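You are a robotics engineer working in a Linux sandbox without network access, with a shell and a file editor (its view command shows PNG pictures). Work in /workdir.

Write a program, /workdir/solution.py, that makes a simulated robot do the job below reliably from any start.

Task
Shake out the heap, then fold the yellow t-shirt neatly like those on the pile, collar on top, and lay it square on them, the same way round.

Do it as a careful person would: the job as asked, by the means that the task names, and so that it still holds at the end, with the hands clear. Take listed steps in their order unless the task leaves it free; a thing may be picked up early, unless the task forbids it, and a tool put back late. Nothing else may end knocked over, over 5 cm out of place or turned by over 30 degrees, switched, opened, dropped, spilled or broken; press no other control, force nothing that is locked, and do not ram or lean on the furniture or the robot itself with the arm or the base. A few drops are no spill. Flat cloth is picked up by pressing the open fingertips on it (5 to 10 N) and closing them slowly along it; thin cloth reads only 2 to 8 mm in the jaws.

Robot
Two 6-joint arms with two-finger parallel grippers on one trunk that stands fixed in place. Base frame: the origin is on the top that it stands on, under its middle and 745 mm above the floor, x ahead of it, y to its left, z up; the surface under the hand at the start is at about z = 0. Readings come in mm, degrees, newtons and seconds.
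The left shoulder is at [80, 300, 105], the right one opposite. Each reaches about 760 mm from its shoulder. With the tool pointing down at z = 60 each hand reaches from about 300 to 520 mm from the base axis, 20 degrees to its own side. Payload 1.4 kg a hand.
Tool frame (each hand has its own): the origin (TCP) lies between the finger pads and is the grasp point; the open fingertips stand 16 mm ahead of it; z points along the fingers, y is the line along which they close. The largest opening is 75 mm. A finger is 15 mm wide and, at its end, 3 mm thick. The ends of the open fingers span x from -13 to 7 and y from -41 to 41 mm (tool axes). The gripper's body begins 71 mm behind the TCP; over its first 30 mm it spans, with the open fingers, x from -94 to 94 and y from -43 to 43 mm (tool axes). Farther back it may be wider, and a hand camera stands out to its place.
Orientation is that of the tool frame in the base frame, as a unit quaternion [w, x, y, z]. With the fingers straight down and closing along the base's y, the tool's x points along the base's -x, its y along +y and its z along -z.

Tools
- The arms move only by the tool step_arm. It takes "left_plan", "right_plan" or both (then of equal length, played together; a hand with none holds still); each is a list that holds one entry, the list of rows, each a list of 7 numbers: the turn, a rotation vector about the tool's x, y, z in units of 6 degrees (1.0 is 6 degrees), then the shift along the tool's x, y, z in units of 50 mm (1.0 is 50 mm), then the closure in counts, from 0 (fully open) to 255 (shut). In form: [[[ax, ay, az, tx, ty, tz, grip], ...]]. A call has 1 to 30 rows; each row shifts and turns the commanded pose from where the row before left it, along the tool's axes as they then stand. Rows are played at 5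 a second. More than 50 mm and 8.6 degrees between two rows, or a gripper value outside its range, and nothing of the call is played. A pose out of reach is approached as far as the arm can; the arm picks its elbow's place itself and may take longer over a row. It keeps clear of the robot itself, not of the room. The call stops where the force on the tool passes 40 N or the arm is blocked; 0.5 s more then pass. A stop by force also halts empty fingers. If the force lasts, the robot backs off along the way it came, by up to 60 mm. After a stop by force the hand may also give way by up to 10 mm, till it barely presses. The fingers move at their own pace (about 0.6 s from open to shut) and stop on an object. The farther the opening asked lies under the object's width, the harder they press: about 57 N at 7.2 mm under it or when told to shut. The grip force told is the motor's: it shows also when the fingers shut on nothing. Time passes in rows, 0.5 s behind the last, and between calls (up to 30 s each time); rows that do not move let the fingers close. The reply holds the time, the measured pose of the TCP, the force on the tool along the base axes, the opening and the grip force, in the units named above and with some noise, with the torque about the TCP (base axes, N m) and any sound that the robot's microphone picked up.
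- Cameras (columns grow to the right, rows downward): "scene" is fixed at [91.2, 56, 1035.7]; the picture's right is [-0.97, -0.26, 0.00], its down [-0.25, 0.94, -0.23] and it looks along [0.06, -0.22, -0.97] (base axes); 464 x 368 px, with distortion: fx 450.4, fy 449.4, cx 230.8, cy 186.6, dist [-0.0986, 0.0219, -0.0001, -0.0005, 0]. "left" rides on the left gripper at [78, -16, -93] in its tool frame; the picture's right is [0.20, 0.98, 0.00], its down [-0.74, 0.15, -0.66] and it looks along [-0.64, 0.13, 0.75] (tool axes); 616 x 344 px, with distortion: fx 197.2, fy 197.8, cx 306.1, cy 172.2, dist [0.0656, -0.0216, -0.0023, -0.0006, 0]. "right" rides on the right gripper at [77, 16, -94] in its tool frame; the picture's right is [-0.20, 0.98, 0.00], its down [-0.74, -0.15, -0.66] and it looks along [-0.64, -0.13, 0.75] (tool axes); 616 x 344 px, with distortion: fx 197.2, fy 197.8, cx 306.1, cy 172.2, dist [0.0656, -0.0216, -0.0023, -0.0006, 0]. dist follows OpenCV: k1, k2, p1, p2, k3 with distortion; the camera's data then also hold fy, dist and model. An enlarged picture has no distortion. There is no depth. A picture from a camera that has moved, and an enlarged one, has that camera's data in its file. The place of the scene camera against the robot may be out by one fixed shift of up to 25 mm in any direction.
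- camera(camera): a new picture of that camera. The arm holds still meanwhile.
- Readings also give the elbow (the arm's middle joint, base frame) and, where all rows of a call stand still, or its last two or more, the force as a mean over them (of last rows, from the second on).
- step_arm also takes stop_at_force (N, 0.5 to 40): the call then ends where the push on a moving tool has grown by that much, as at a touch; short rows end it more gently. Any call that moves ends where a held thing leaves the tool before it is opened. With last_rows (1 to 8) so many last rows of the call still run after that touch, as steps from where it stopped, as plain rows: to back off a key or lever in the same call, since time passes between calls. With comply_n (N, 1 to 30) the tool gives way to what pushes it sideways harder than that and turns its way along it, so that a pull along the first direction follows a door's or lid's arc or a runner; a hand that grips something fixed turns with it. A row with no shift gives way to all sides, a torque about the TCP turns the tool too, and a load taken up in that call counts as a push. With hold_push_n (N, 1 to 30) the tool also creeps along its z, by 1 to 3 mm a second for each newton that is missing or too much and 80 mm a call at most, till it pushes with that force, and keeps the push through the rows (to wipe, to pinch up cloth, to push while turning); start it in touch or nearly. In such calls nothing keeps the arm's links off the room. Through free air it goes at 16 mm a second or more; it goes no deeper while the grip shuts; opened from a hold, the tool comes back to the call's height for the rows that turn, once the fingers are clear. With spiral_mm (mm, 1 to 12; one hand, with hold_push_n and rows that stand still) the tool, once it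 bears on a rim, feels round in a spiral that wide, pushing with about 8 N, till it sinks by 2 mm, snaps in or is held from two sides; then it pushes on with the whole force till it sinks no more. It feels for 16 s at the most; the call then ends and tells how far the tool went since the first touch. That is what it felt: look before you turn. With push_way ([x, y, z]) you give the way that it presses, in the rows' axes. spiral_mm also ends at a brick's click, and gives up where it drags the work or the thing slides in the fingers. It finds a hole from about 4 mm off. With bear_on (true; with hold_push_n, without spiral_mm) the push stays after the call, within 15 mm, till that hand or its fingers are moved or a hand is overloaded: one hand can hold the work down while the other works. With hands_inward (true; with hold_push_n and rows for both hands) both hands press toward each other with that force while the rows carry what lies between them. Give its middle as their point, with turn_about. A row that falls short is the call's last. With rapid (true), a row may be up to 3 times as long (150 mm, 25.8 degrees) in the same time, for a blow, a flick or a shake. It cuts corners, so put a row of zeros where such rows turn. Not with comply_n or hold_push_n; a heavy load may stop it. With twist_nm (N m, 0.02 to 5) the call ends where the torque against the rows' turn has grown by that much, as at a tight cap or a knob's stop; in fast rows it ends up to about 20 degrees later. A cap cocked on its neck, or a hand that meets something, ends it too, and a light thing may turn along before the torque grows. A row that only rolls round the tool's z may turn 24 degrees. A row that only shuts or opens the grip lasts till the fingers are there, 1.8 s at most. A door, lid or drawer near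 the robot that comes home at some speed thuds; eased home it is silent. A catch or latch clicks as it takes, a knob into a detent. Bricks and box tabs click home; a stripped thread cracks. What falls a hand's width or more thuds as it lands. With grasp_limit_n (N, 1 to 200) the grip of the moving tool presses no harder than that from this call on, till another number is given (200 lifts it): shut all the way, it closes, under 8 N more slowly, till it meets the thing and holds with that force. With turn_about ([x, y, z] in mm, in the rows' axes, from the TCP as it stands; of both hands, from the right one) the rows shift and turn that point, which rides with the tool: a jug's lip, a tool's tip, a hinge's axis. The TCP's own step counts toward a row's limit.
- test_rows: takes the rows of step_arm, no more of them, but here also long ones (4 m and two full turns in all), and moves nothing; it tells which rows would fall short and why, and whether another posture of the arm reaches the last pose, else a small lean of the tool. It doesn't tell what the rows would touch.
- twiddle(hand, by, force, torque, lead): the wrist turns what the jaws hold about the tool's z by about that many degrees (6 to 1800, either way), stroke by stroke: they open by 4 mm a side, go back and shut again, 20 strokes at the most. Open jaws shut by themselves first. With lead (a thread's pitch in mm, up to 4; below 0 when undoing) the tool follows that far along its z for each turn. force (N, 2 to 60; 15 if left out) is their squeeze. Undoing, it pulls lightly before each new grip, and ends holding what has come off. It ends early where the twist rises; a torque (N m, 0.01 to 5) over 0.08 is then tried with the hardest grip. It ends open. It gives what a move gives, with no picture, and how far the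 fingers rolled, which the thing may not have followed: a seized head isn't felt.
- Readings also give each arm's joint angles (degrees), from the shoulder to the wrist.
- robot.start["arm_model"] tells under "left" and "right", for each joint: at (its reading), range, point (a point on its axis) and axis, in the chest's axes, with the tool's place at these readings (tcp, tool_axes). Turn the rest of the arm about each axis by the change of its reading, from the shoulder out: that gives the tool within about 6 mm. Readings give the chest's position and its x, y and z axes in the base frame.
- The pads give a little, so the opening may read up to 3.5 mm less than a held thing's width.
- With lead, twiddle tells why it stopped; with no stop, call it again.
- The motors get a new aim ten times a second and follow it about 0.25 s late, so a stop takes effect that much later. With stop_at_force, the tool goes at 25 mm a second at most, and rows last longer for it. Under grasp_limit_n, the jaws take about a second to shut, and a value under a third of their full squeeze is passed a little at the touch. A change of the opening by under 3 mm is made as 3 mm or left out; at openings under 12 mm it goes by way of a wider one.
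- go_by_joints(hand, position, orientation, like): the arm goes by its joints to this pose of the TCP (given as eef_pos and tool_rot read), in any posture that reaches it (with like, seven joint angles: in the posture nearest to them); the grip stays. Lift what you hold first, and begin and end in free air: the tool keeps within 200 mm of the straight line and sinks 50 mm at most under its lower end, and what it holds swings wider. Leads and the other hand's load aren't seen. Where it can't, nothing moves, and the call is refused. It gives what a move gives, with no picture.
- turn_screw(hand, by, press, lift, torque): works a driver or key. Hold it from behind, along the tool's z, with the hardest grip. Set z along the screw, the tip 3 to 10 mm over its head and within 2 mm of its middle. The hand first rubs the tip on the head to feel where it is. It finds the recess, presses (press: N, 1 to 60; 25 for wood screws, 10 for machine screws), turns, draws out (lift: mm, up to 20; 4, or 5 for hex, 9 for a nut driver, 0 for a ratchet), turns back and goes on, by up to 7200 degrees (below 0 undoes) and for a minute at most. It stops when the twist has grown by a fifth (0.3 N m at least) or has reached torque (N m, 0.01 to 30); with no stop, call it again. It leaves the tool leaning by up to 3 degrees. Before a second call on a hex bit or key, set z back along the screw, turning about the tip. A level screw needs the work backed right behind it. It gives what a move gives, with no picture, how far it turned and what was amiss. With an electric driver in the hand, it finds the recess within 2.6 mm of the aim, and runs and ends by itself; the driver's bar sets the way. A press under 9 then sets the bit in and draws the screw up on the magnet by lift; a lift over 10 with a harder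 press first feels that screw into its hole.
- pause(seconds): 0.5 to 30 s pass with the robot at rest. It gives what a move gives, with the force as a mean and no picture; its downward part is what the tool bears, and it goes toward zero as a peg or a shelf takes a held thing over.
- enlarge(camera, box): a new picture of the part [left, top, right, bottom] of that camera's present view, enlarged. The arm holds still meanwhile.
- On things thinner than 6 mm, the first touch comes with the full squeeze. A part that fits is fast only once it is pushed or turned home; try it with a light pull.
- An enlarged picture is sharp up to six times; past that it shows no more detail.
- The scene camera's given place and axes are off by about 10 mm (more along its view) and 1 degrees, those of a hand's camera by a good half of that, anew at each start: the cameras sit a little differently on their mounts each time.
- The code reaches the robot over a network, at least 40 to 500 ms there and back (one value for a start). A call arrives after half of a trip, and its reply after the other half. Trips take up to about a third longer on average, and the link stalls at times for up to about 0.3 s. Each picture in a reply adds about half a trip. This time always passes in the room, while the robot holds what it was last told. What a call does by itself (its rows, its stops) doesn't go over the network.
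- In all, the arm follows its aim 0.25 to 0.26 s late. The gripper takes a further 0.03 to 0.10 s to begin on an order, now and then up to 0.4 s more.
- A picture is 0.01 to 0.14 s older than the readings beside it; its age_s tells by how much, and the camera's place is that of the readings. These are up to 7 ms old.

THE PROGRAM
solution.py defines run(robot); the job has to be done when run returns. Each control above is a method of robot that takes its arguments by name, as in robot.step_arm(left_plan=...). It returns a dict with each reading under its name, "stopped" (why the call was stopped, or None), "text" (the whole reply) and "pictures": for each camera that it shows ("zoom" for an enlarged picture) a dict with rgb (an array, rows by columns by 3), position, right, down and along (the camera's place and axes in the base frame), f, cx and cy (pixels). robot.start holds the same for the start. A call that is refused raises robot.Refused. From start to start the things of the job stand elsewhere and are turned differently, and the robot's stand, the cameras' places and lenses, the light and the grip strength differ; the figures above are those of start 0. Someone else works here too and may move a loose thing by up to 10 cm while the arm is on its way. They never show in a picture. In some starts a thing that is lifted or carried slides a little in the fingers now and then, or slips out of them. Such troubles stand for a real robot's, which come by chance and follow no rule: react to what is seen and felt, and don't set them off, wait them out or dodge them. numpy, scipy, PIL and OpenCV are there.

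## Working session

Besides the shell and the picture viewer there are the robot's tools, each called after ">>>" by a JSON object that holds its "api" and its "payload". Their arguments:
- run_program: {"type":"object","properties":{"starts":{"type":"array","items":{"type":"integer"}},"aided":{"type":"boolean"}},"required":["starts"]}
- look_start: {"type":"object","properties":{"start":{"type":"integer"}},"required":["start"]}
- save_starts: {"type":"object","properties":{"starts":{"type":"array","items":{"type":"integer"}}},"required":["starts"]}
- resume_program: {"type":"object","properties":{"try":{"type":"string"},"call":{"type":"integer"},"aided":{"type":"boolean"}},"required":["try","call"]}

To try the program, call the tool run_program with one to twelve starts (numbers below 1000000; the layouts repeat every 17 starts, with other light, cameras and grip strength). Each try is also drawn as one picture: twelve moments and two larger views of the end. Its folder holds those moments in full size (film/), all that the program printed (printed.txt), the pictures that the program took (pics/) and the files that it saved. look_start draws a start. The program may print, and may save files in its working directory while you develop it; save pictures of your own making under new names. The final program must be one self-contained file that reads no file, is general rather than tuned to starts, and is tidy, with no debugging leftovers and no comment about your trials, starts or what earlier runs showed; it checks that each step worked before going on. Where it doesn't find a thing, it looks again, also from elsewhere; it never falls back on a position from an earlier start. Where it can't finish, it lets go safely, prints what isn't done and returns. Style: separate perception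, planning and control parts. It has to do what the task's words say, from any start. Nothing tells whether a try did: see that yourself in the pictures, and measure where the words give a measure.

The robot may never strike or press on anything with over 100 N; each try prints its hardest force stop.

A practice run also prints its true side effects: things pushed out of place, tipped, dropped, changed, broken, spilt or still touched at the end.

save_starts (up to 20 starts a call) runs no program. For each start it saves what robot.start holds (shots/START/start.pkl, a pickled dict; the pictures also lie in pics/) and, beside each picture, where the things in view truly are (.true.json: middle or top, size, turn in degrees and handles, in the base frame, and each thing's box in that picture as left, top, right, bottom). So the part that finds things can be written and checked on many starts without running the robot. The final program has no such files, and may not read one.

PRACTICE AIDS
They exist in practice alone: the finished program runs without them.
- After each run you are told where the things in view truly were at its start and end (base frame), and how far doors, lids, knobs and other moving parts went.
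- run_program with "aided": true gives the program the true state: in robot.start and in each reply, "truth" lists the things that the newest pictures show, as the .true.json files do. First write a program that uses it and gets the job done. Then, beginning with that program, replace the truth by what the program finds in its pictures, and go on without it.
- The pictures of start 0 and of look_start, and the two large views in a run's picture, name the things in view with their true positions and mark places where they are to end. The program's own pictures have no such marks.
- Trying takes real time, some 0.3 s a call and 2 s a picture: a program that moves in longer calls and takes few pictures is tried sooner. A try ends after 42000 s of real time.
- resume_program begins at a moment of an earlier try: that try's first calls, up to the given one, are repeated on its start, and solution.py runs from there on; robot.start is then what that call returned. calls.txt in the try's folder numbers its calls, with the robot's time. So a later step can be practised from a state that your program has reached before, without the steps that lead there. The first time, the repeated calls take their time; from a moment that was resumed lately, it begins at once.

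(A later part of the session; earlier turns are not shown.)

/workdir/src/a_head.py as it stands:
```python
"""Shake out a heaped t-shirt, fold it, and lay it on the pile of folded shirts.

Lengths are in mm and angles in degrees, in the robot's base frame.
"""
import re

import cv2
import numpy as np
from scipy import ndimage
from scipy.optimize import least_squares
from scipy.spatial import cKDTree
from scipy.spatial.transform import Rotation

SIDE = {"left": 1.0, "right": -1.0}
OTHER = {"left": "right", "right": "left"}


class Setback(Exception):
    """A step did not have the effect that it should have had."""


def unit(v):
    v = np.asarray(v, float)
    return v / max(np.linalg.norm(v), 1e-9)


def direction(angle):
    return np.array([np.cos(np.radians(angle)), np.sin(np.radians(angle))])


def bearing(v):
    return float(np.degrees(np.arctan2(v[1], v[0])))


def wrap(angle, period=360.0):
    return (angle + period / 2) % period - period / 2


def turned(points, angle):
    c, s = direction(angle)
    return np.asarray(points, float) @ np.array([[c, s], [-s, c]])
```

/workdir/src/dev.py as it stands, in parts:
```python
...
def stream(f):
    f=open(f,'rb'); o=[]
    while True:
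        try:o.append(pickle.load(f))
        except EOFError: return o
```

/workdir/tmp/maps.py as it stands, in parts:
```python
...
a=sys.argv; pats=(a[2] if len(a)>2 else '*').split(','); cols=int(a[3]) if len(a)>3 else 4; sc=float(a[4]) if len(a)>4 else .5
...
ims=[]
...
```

```bash
cd /workdir; for s in 10 4 3 6 1 15 7 9 14 16 0 8; do echo $s $(grep '^# try\|^# lay\|^# span\|^# setback\|^# area' runs/011_start$s/log.txt | cut -c3-50 | sed 's/\[.*//; s/\(\.[0-9][0-9]\)[0-9]*/\1/') $(tail -2 runs/011_start$s/log.txt | head -1 | cut -d' ' -f3); done; grep -h 'reach\|leant' runs/011_*/log.txt | cut -c1-300; python tmp/maps.py 011_start10,011_start4,011_start3,011_start1,011_start15,011_start8 '*' 6 .42
```

```text
10 area 28011.0 0.2 try C span 412.51 lay 210 -40 area 66692.0 0.46 try C span 477.14 lay 210 40 area 93925.0 0.68 try C span 464.37 lay 210 80 area 102098.0 0.73 real=1445
4 area 27946.0 0.21 try C setback C right hand out of reach, approached as area 27943.0 0.21 try C span 458.80 lay 195 -20 area 87962.0 0.61 try H span 241.51 lay 165 0 area 97763.0 0.67 real=1038
3 area 29113.0 0.2 try C setback C stopped in row 7 (left hand): the arm area 29130.0 0.2 try C span 461.67 lay 195 -20 area 101223.0 0.67 try C span 433.07 lay 195 0 area 103945.0 0.69 real=1241
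6 area 27856.0 0.2 try C setback C stopped in row 8 (left hand): the arm area 27847.0 0.2 try C setback C left hand out of reach, approached as area 27852.0 0.2 try C setback C left hand out of reach, approached as area 27851.0 0.2 real=155
1 area 20718.0 0.21 try C span 306.49 lay 165 0 area 47823.0 0.35 try H setback H left hand out of reach, approached as area 47850.0 0.35 try H setback H left hand out of reach, approached as area 47894.0 0.35 real=1047
15 area 28762.0 0.21 try C setback C right hand out of reach, approached as area 29072.0 0.21 try C span 454.89 lay 225 -60 area 100517.0 0.68 try H span 302.42 lay 180 -20 area 107303.0 0.71 real=1074
7 area 29747.0 0.21 try N area 47262.0 0.32 try H lay 150 20 area 43825.0 0.29 try C span 121.18 lay 150 0 area 44552.0 0.3 real=1229
9 area 29128.0 0.21 try N area 57143.0 0.4 try N area 62439.0 0.43 try N area 57238.0 0.39 real=1207
14 area 29376.0 0.2 try N area 48108.0 0.33 try H span 47.53 lay 300 0 setback H stopped in row 1 (right hand): the for area 35684.0 0.24 try h area 40951.0 0.29 real=1359
16 area 28518.0 0.2 try A area 51566.0 0.36 try N area 36768.0 0.25 try C span 149.06 lay 150 20 area 69624.0 0.47 real=1214
0 area 27458.0 0.21 try A area 47400.0 0.33 try N area 44533.0 0.32 try H span 370.22 lay 225 -20 area 86286.0 0.6 real=1494
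8 area 30364.0 0.21 try C span 420.27 lay 240 0 area 99926.0 0.67 try C span 454.45 lay 225 0 area 104574.0 0.71 try C span 463.40 lay 195 20 area 105520.0 0.71 real=1365
67 step_arm real=1014 t=118.1 left_plan=10 right_plan=10 rapid=True | l [326.4, 67.2, 131.8] F=[2, -4, 0] gap=43.2 | r [327.1, -143.9, 126.1] F=[2, 0, 1] gap=40.3 TEXT left hand out of reach, approached as far as the arm can: row 8 (row 8: the arm would meet the other arm; short by 34.0 mm and 15.0 
# setback H left hand out of reach, approached as far as the arm can: row 8 (row 8: the arm would meet the other arm; short by 34.0 mm and 15.0 degrees)
73 step_arm real=1035 t=126.3 left_plan=10 right_plan=10 rapid=True | l [331.8, 73.0, 130.0] F=[-2, 3, -1] gap=43.2 | r [319.2, -143.5, 127.5] F=[0, 0, 0] gap=40.3 TEXT left hand out of reach, approached as far as the arm can: row 8 (row 8: the arm would meet the other arm; short by 39.0 mm and 17.0
# setback H left hand out of reach, approached as far as the arm can: row 8 (row 8: the arm would meet the other arm; short by 39.0 mm and 17.0 degrees)
39 step_arm real=110 t=61.9 left_plan=10 right_plan=10 rapid=True | l [146.9, 103.7, 85.1] F=[0, 1, -2] gap=42.2 | r [244.9, -60.8, 80.4] F=[0, 0, 1] gap=42.2 TEXT the right forearm leant on something, up to 13 N
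39 step_arm real=166 t=68.4 left_plan=11 right_plan=11 rapid=True | l [173.6, 184.8, 85.0] F=[0, -2, -1] gap=42.5 | r [320.5, 43.9, 91.3] F=[-2, -2, -1] gap=42.1 TEXT right hand out of reach, approached as far as the arm can: row 10 (row 10: the arm would meet the other arm; short by 5.0 mm and 1.0 
# setback C right hand out of reach, approached as far as the arm can: row 10 (row 10: the arm would meet the other arm; short by 5.0 mm and 1.0 degrees)
38 step_arm real=128 t=61.2 left_plan=10 right_plan=10 rapid=True | l [217.4, 119.4, 125.0] F=[0, 1, -1] gap=42.3 | r [339.9, -140.4, 131.9] F=[-1, -2, 0] gap=41.7 TEXT right hand out of reach, approached as far as the arm can: row 6 (row 6: the arm would meet the other arm; short by 16.0 mm and 8.0
# setback C right hand out of reach, approached as far as the arm can: row 6 (row 6: the arm would meet the other arm; short by 16.0 mm and 8.0 degrees)
40 step_arm real=112 t=60.3 left_plan=10 right_plan=10 rapid=True | l [319.3, 181.7, 132.4] F=[-2, 1, -2] gap=42.0 | r [355.1, -128.0, 135.4] F=[1, 3, 0] gap=41.5 STOP stopped in row 8 (left hand): the arm was blocked (arm near the other arm); the commanded  TEXT left hand out of reach, approached a
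45 step_arm real=128 t=67.1 left_plan=10 right_plan=10 rapid=True | l [315.3, 154.6, 132.6] F=[0, 0, 0] gap=42.0 | r [308.5, -83.4, 135.5] F=[-1, -2, 0] gap=41.5 TEXT left hand out of reach, approached as far as the arm can: row 8 (row 8: the arm would meet the other arm; short by 20.0 mm and 9.0 de
# setback C left hand out of reach, approached as far as the arm can: row 8 (row 8: the arm would meet the other arm; short by 20.0 mm and 9.0 degrees)
50 step_arm real=144 t=74.0 left_plan=10 right_plan=10 rapid=True | l [315.7, 154.2, 130.7] F=[-1, 0, 1] gap=42.0 | r [310.8, -88.2, 135.7] F=[-1, -2, 0] gap=41.5 TEXT left hand out of reach, approached as far as the arm can: row 7 (row 7: the arm would meet the other arm; short by 4.0 mm and 2.0 de
# setback C left hand out of reach, approached as far as the arm can: row 7 (row 7: the arm would meet the other arm; short by 4.0 mm and 2.0 degrees)
```

View /workdir/tmp/a.png

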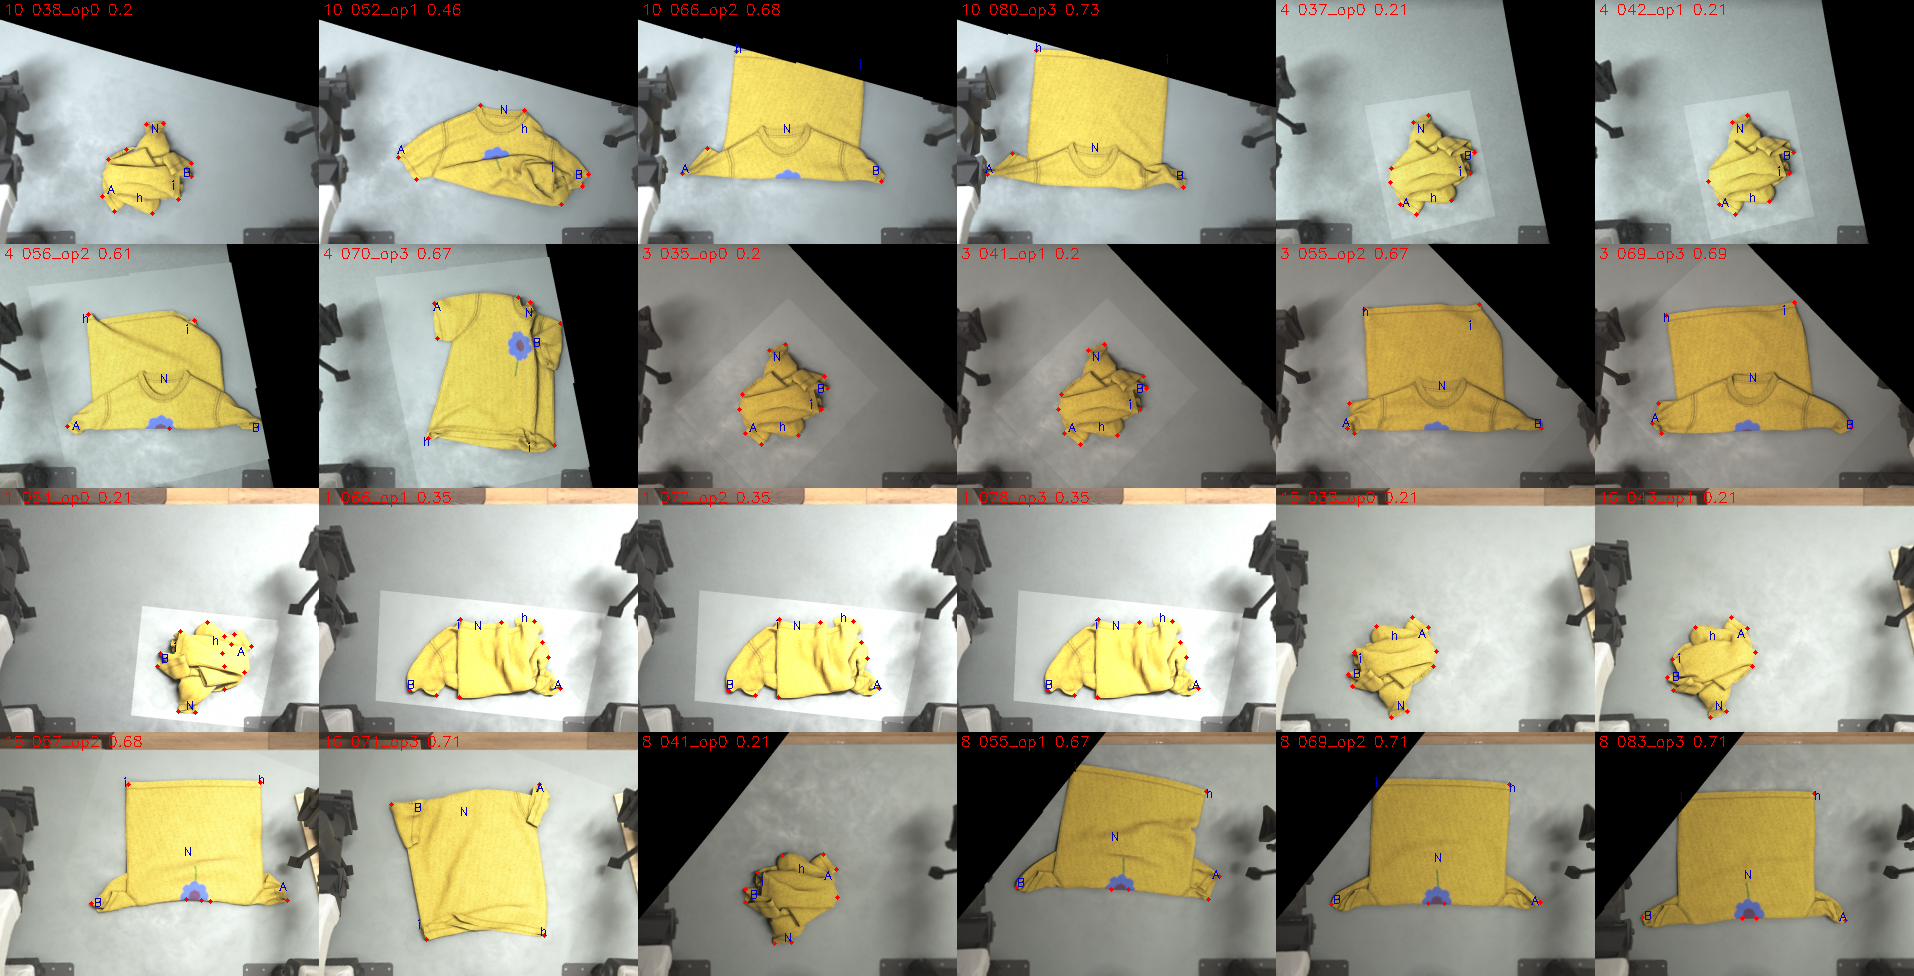

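```bash
cd /workdir
cat > tmp/g.py <<'E'
# g.py scale x0 x1 y0 y1 cols files...   gridded map crops
import sys,glob,cv2,numpy as np
sc=float(sys.argv[1]); x0,x1,y0,y1,cols=map(int,sys.argv[2:7]); ims=[]
for f in sys.argv[7:]:
    im=cv2.imread(sorted(glob.glob(f))[-1]); im=cv2.resize(im[700-x1:700-x0,480-y1:480-y0],None,fx=sc,fy=sc,interpolation=cv2.INTER_CUBIC)
    for x in range(0,700,50):
        for y in range(-400,401,50): cv2.circle(im,(int((y1-y-.5)*sc),int((x1-x-.5)*sc)),1+(x%100==0 and y%100==0),(0,0,255),-1)
    for x in range(0,700,100): cv2.putText(im,str(x),(0,int((x1-x)*sc)+4),0,.4,(0,0,255))
    for y in range(-400,401,100): cv2.putText(im,str(y),(int((y1-y)*sc)-12,12),0,.4,(0,0,255))
    ims.append(im)
while len(ims)%cols: ims.append(ims[0]*0)
cv2.imwrite('/workdir/tmp/a.png',np.vstack([np.hstack(ims[i:i+cols]) for i in range(0,len(ims),cols)]))
E
python tmp/g.py 1.5 130 560 -280 290 2 'runs/011_start4/map*op2*' 'runs/011_start4/map*op3*' 'runs/011_start15/map*op2*' 'runs/011_start15/map*op3*'; tail -22 runs/011_start15/log.txt | grep -v enlarge | cut -c1-200
```

```text
# area 100517.0 0.68
# try H [(array([ 520., -240.]), array([ 0.7, -0.7]), np.float64(0.29809676116739803)), (array([516.,  75.]), array([0.7, 0.7]), np.float64(0.32479715684701854))]
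# pair {'left': array([498.3,  59.7,  15. ,  34.6,  26.3,  18.2]), 'right': array([ 506.7, -225.8,   15.4,  -46.9,   10.9,  -11.7])} {'left': np.float64(33.848362739982875), 'right': np.float64(-47.67
58 step_arm real=804 t=106.4 left_plan=7 right_plan=7 rapid=True | l [498.7, 57.6, 82.1] F=[-3, 2, 0] gap=42.9 | r [517.6, -234.3, 84.4] F=[-2, 0, 0] gap=42.5
59 step_arm real=818 t=107.8 left_plan=3 right_plan=3 | l [500.3, 57.9, 21.1] F=[1, -2, 10] gap=42.9 | r [518.9, -234.4, 20.0] F=[-2, 0, 0] gap=42.5
60 step_arm real=894 t=111.8 left_plan=14 right_plan=14 rapid=True | l [553.8, 52.5, 459.4] F=[-1, 2, 0] gap=2.7 | r [550.4, -232.0, 456.8] F=[-3, 0, -3] gap=0.8
61 step_arm real=932 t=114.2 left_plan=7 right_plan=7 stop_at_force=7 | l [554.1, 73.4, 461.1] F=[-3, 2, -3] gap=2.7 | r [548.2, -248.4, 456.7] F=[0, 1, 1] gap=0.8 STOP stopped in row 4 (left hand): t
# span 302.4214479209791
62 camera real=938 t=None camera=left TRUE own=[[560, -242, 462], [566, 82, 479], [596, 89, 126], [592, -244, 104]] neck=[583, -42, 44] open=0.13 top=480.0
63 camera real=946 t=None camera=right TRUE own=[[560, -242, 462], [566, 82, 479], [591, 87, 125], [581, -242, 103]] neck=[577, -42, 44] open=0.12 top=480.0
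# lay 180 -20
64 step_arm real=1033 t=119.5 left_plan=16 right_plan=16 rapid=True | l [169.7, 118.6, 30.9] F=[1, 0, 2] gap=2.3 | r [189.4, -162.0, 24.2] F=[0, 0, 0] gap=0.8
65 step_arm real=1061 t=121.5 left_plan=5 right_plan=5 | l [169.8, 121.1, 71.7] F=[0, 0, -2] gap=39.4 | r [187.3, -161.5, 68.8] F=[0, -1, 0] gap=39.8
66 step_arm real=1067 t=123.5 left_plan=6 right_plan=6 rapid=True | l [435.9, 306.2, 119.6] F=[0, 0, 2] gap=39.4 | r [451.8, -314.8, 122.5] F=[1, -1, 1] gap=39.8
67 camera real=1068 t=None camera=scene TRUE own=[[164, -155, 19], [182, 135, 17], [461, 145, 25], [509, -148, 11]] neck=[451, 37, 2] open=0.71 top=32.0
# area 107303.0 0.71
```

View /workdir/tmp/a.png

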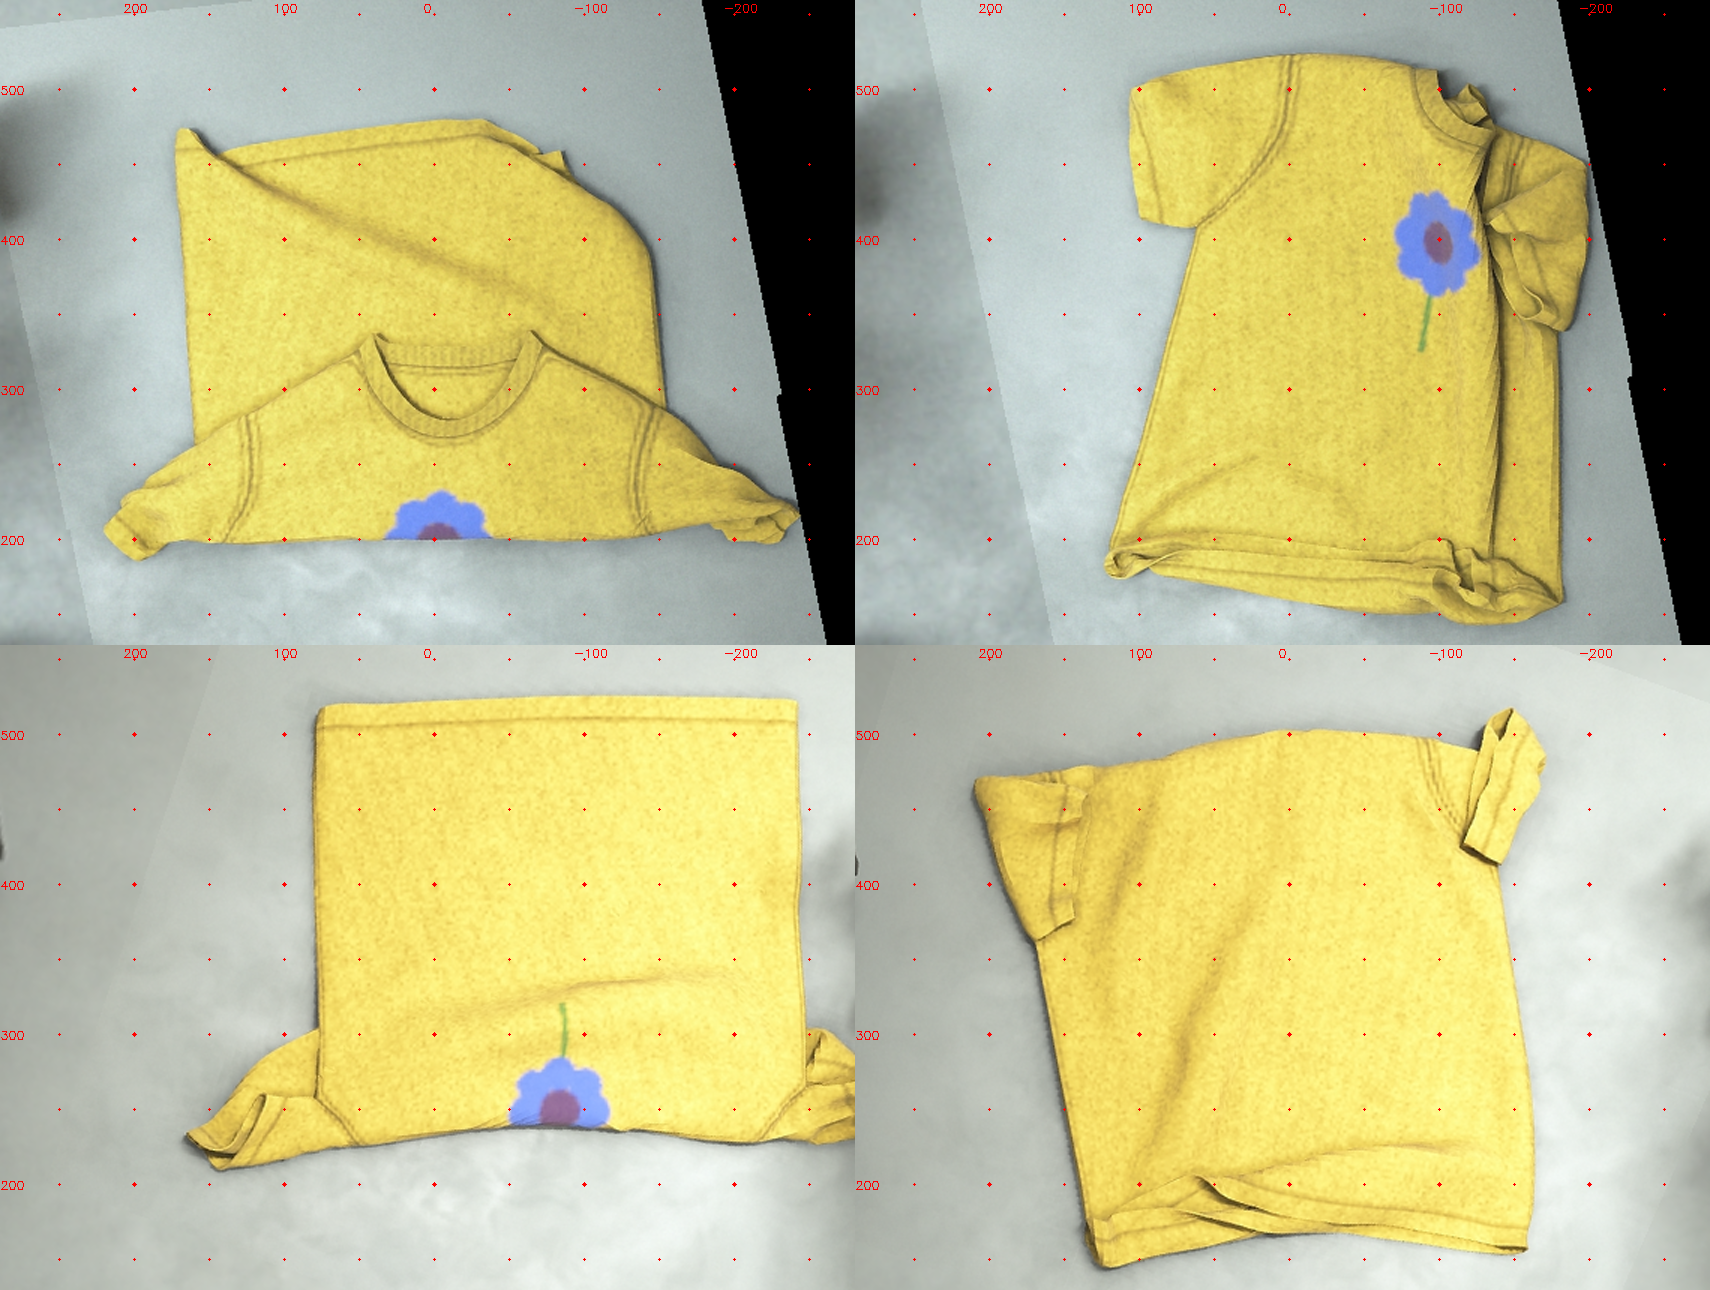

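```bash
cd /workdir
python tmp/maps.py 011_start7,011_start9,011_start14,011_start16,011_start0 'op1,op2,op3' 6 .4; cp tmp/a.png tmp/b.png
python - <<'E'
import sys,glob; sys.path.insert(0,'/workdir/src')
from b_sight import *
from dev import stream
ims=[]
for s in (10,3,1,8):
    d=f'/workdir/runs/011_start{s}'; f,m,l,t=stream(d+'/maps.pkl')[0]; t=t[0]; c=np.array(t['centre'][:2]); a=bearing(np.array(t['neck'][:2])-c)
    im=cv2.imread(d+'/'+f); ctr=(480-c[1],700-c[0]); M=cv2.getRotationMatrix2D(ctr,-a,1.7); M[:,2]+=np.array([228,240])-ctr; ims.append(cv2.warpAffine(im,M,(456,440),flags=cv2.INTER_CUBIC))
cv2.imwrite('/workdir/tmp/a.png',np.vstack([cv2.imread('/workdir/tmp/b.png'),np.hstack(ims)]))
E
```

```text
(no output)
```

View /workdir/tmp/a.png

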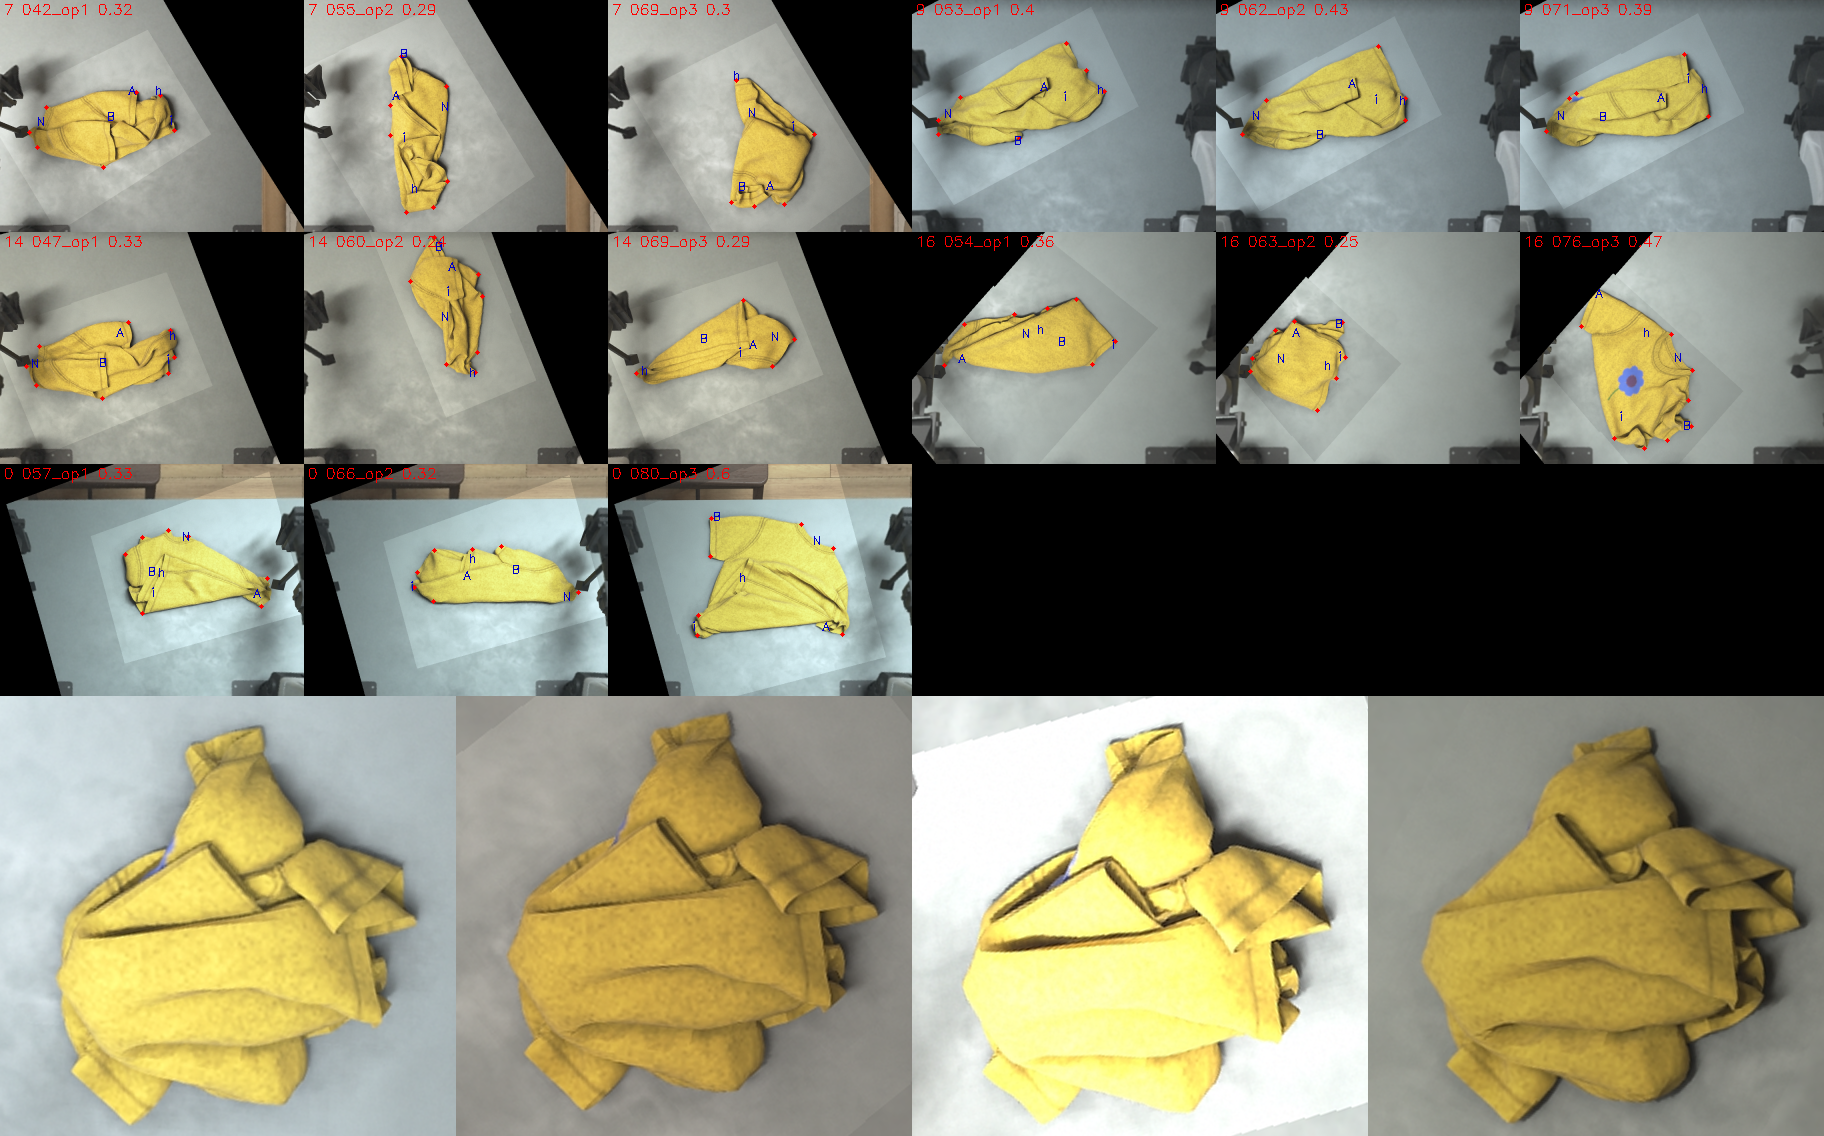

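```bash
cd /workdir; wc -l src/*.py solution.py tmp/*.py
```

```text
   41 src/a_head.py
  127 src/b_sight.py
  309 src/c_reach.py
   41 src/ctl0.py
   71 src/d_calib.py
   51 src/dev.py
   99 src/e_arms.py
  139 src/f_station.py
   30 src/kin.py
   64 src/x_ops.py
   28 solution.py
   21 tmp/c1.py
   13 tmp/c10.py
    6 tmp/c2.py
   56 tmp/c3.py
   23 tmp/c4.py
   16 tmp/c5.py
   15 tmp/c6.py
   11 tmp/c7.py
    9 tmp/c8.py
   14 tmp/c9.py
   22 tmp/dev_err.py
   28 tmp/fake.py
   12 tmp/g.py
   23 tmp/geo.py
   19 tmp/k.py
   14 tmp/last.py
    9 tmp/m.py
   28 tmp/maps.py
   15 tmp/mont.py
   18 tmp/why.py
 1372 total
```

```bash
cd /workdir; cat src/a_head.py src/b_sight.py
```

```text
"""Shake out a heaped t-shirt, fold it, and lay it on the pile of folded shirts.

Lengths are in mm and angles in degrees, in the robot's base frame.
"""
import re

import cv2
import numpy as np
from scipy import ndimage
from scipy.optimize import least_squares
from scipy.spatial import cKDTree
from scipy.spatial.transform import Rotation

SIDE = {"left": 1.0, "right": -1.0}
OTHER = {"left": "right", "right": "left"}


class Setback(Exception):
    """A step did not have the effect that it should have had."""


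def unit(v):
    v = np.asarray(v, float)
    return v / max(np.linalg.norm(v), 1e-9)


def direction(angle):
    return np.array([np.cos(np.radians(angle)), np.sin(np.radians(angle))])


def bearing(v):
    return float(np.degrees(np.arctan2(v[1], v[0])))


def wrap(angle, period=360.0):
    return (angle + period / 2) % period - period / 2


def turned(points, angle):
    c, s = direction(angle)
    return np.asarray(points, float) @ np.array([[c, s], [-s, c]])
from a_head import *
# =============================================================================
# Perception: cameras and the map of the table
# =============================================================================


class View:
    """A picture with its camera, whose place is corrected by a turn and a shift."""

    def __init__(self, picture, turn=np.eye(3), shift=np.zeros(3)):
        self.rgb = np.ascontiguousarray(picture["rgb"])
        self.position = turn @ picture["position"] + shift
        self.axes = np.array([picture["right"], picture["down"], picture["along"]]) @ turn.T
        self.focal = np.array([picture["f"], picture.get("fy", picture["f"])])
        self.centre = np.array([picture["cx"], picture["cy"]])
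        self.dist = np.array(picture.get("dist", np.zeros(5)), float)
        self.size = np.array(self.rgb.shape[1::-1])

    def pixels(self, points):
        """Where points show in the picture; those that the camera cannot see lie far outside it."""
        x, y, z = np.moveaxis((np.asarray(points) - self.position) @ self.axes.T, -1, 0)
        x, y = x / np.maximum(z, 1.0), y / np.maximum(z, 1.0)
        k1, k2, p1, p2, k3 = self.dist
        r2 = x * x + y * y
        scale = 1 + r2 * (k1 + r2 * (k2 + r2 * k3))
        bent = np.stack([x * scale + 2 * p1 * x * y + p2 * (r2 + 2 * x * x),
                         y * scale + 2 * p2 * x * y + p1 * (r2 + 2 * y * y)], -1)
        return np.where(((r2 < 3.2) & (z > 1))[..., None], bent * self.focal + self.centre, -1000.0)

    def shows(self, points, margin=0.0):
        pixels = self.pixels(points)
        return ((pixels >= margin) & (pixels <= self.size - 1 - margin)).all(-1)

    def rays(self, pixels):
        flat = (np.asarray(pixels, float).reshape(-1, 1, 2) - self.centre) / self.focal
        flat = cv2.undistortPoints(flat, np.eye(3), self.dist).reshape(-1, 2)
        return flat @ self.axes[:2] + self.axes[2]

    def on_level(self, pixels, z=0.0):
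        rays = self.rays(pixels)
        return self.position + rays * (z - self.position[2]) / np.minimum(rays[:, 2:], -1e-3)

    def sample(self, points, image=None):
        pixels = self.pixels(points).astype(np.float32)
        return cv2.remap(self.rgb if image is None else image, pixels, None, cv2.INTER_LINEAR,
                         borderMode=cv2.BORDER_REPLICATE)


def hue_mask(rgb, hues, saturation, value=45):
    h, s, v = np.moveaxis(cv2.cvtColor(rgb.astype(np.float32), cv2.COLOR_RGB2HSV), -1, 0)
    return ((h - hues[0]) % 360 < (hues[1] - hues[0]) % 360) & (s > saturation) & (v > value)


def yellow(rgb):
    return hue_mask(rgb, (39, 72), 0.42)


MAP_ORIGIN, MAP_SHAPE = np.array([-20.0, -480.0]), (720, 960)


def map_points(z):
    x, y = np.indices(MAP_SHAPE, dtype=np.float32) + MAP_ORIGIN[:, None, None].astype(np.float32)
    return np.stack([x, y, np.full_like(x, z)], -1)


def lookup(image, points):
    """The values of a map of the table at these points."""
    cells = np.clip(np.round(np.asarray(points)[..., :2] - MAP_ORIGIN), 0, np.subtract(MAP_SHAPE, 1)).astype(int)
    return image[cells[..., 0], cells[..., 1]]


def disk(radius):
    return cv2.getStructuringElement(cv2.MORPH_ELLIPSE, (2 * radius + 1, 2 * radius + 1))


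def largest_patch(mask):
    labels, count = ndimage.label(mask)
    return labels == np.bincount(labels.ravel())[1:].argmax() + 1 if count else np.zeros(mask.shape, bool)


def depth_within(mask):
    return cv2.distanceTransform(mask.astype(np.uint8), cv2.DIST_L2, 5)


class TableMap:
    """The table from above, one cell a mm, put together from views; later views cover earlier ones."""

    def __init__(self, views, z=4.0):
        points = map_points(z)
        self.rgb, self.seen = np.zeros(MAP_SHAPE + (3,), np.uint8), np.zeros(MAP_SHAPE, bool)
        for view in views:
            rows, columns = np.nonzero(view.shows(points[::12, ::12], -12))
            if len(rows):
                part = np.s_[12 * rows.min():12 * rows.max() + 12, 12 * columns.min():12 * columns.max() + 12]
                shown = view.shows(points[part], 1)
                self.rgb[part][shown], self.seen[part][shown] = view.sample(points[part])[shown], True


class Cloth:
    """The yellow shirt as it lies on the map: its outline, its print and the tips that stick out of it."""

    def __init__(self, table):
        self.rgb, self.seen = table.rgb, table.seen
        smooth = cv2.GaussianBlur(table.rgb, (0, 0), 1.0)
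        fabric = cv2.morphologyEx((yellow(smooth) & self.seen).astype(np.uint8), cv2.MORPH_OPEN, disk(2))
        self.print = hue_mask(smooth, (205, 335), 0.36, 60) & (depth_within(1 - fabric) < 45)
        self.print = cv2.morphologyEx(self.print.astype(np.uint8), cv2.MORPH_OPEN, disk(2)) > 0
        self.mask = largest_patch(cv2.morphologyEx(fabric | self.print, cv2.MORPH_CLOSE, disk(2)))
        if self.mask.sum() < 3000:
            raise Setback("the yellow shirt is not in view")
        contour = max(cv2.findContours(self.mask.astype(np.uint8), cv2.RETR_EXTERNAL, cv2.CHAIN_APPROX_NONE)[0], key=len)
        self.mask = cv2.fillPoly(np.zeros(MAP_SHAPE, np.uint8), [contour], 1) > 0
        self.print &= self.mask
        self.outline = contour[:, 0, ::-1] + MAP_ORIGIN
        self.cut_off = lookup(depth_within(self.seen), self.outline) < 4
        self.area = float(self.mask.sum())
        self.centre = np.array(ndimage.center_of_mass(self.mask)) + MAP_ORIGIN
        self.inside = depth_within(self.mask) - depth_within(~self.mask)

    def tips(self, radius=32):
        """Corners of the outline as (point, outward direction, share of their surroundings that is cloth)."""
        around = np.argwhere(disk(radius))[::3] - radius
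        covered = lookup(self.mask, self.outline[:, None] + around)
        share = ndimage.gaussian_filter1d(covered.mean(1), 2, mode="wrap")
        hidden = ndimage.maximum_filter1d(self.cut_off, radius, mode="wrap")
        sharpest = np.flatnonzero((share == ndimage.minimum_filter1d(share, 45, mode="wrap")) & (share < 0.44) & ~hidden)
        return [(self.outline[k], -unit(around[covered[k]].mean(0)), share[k]) for k in sorted(sharpest, key=share.item)]
```

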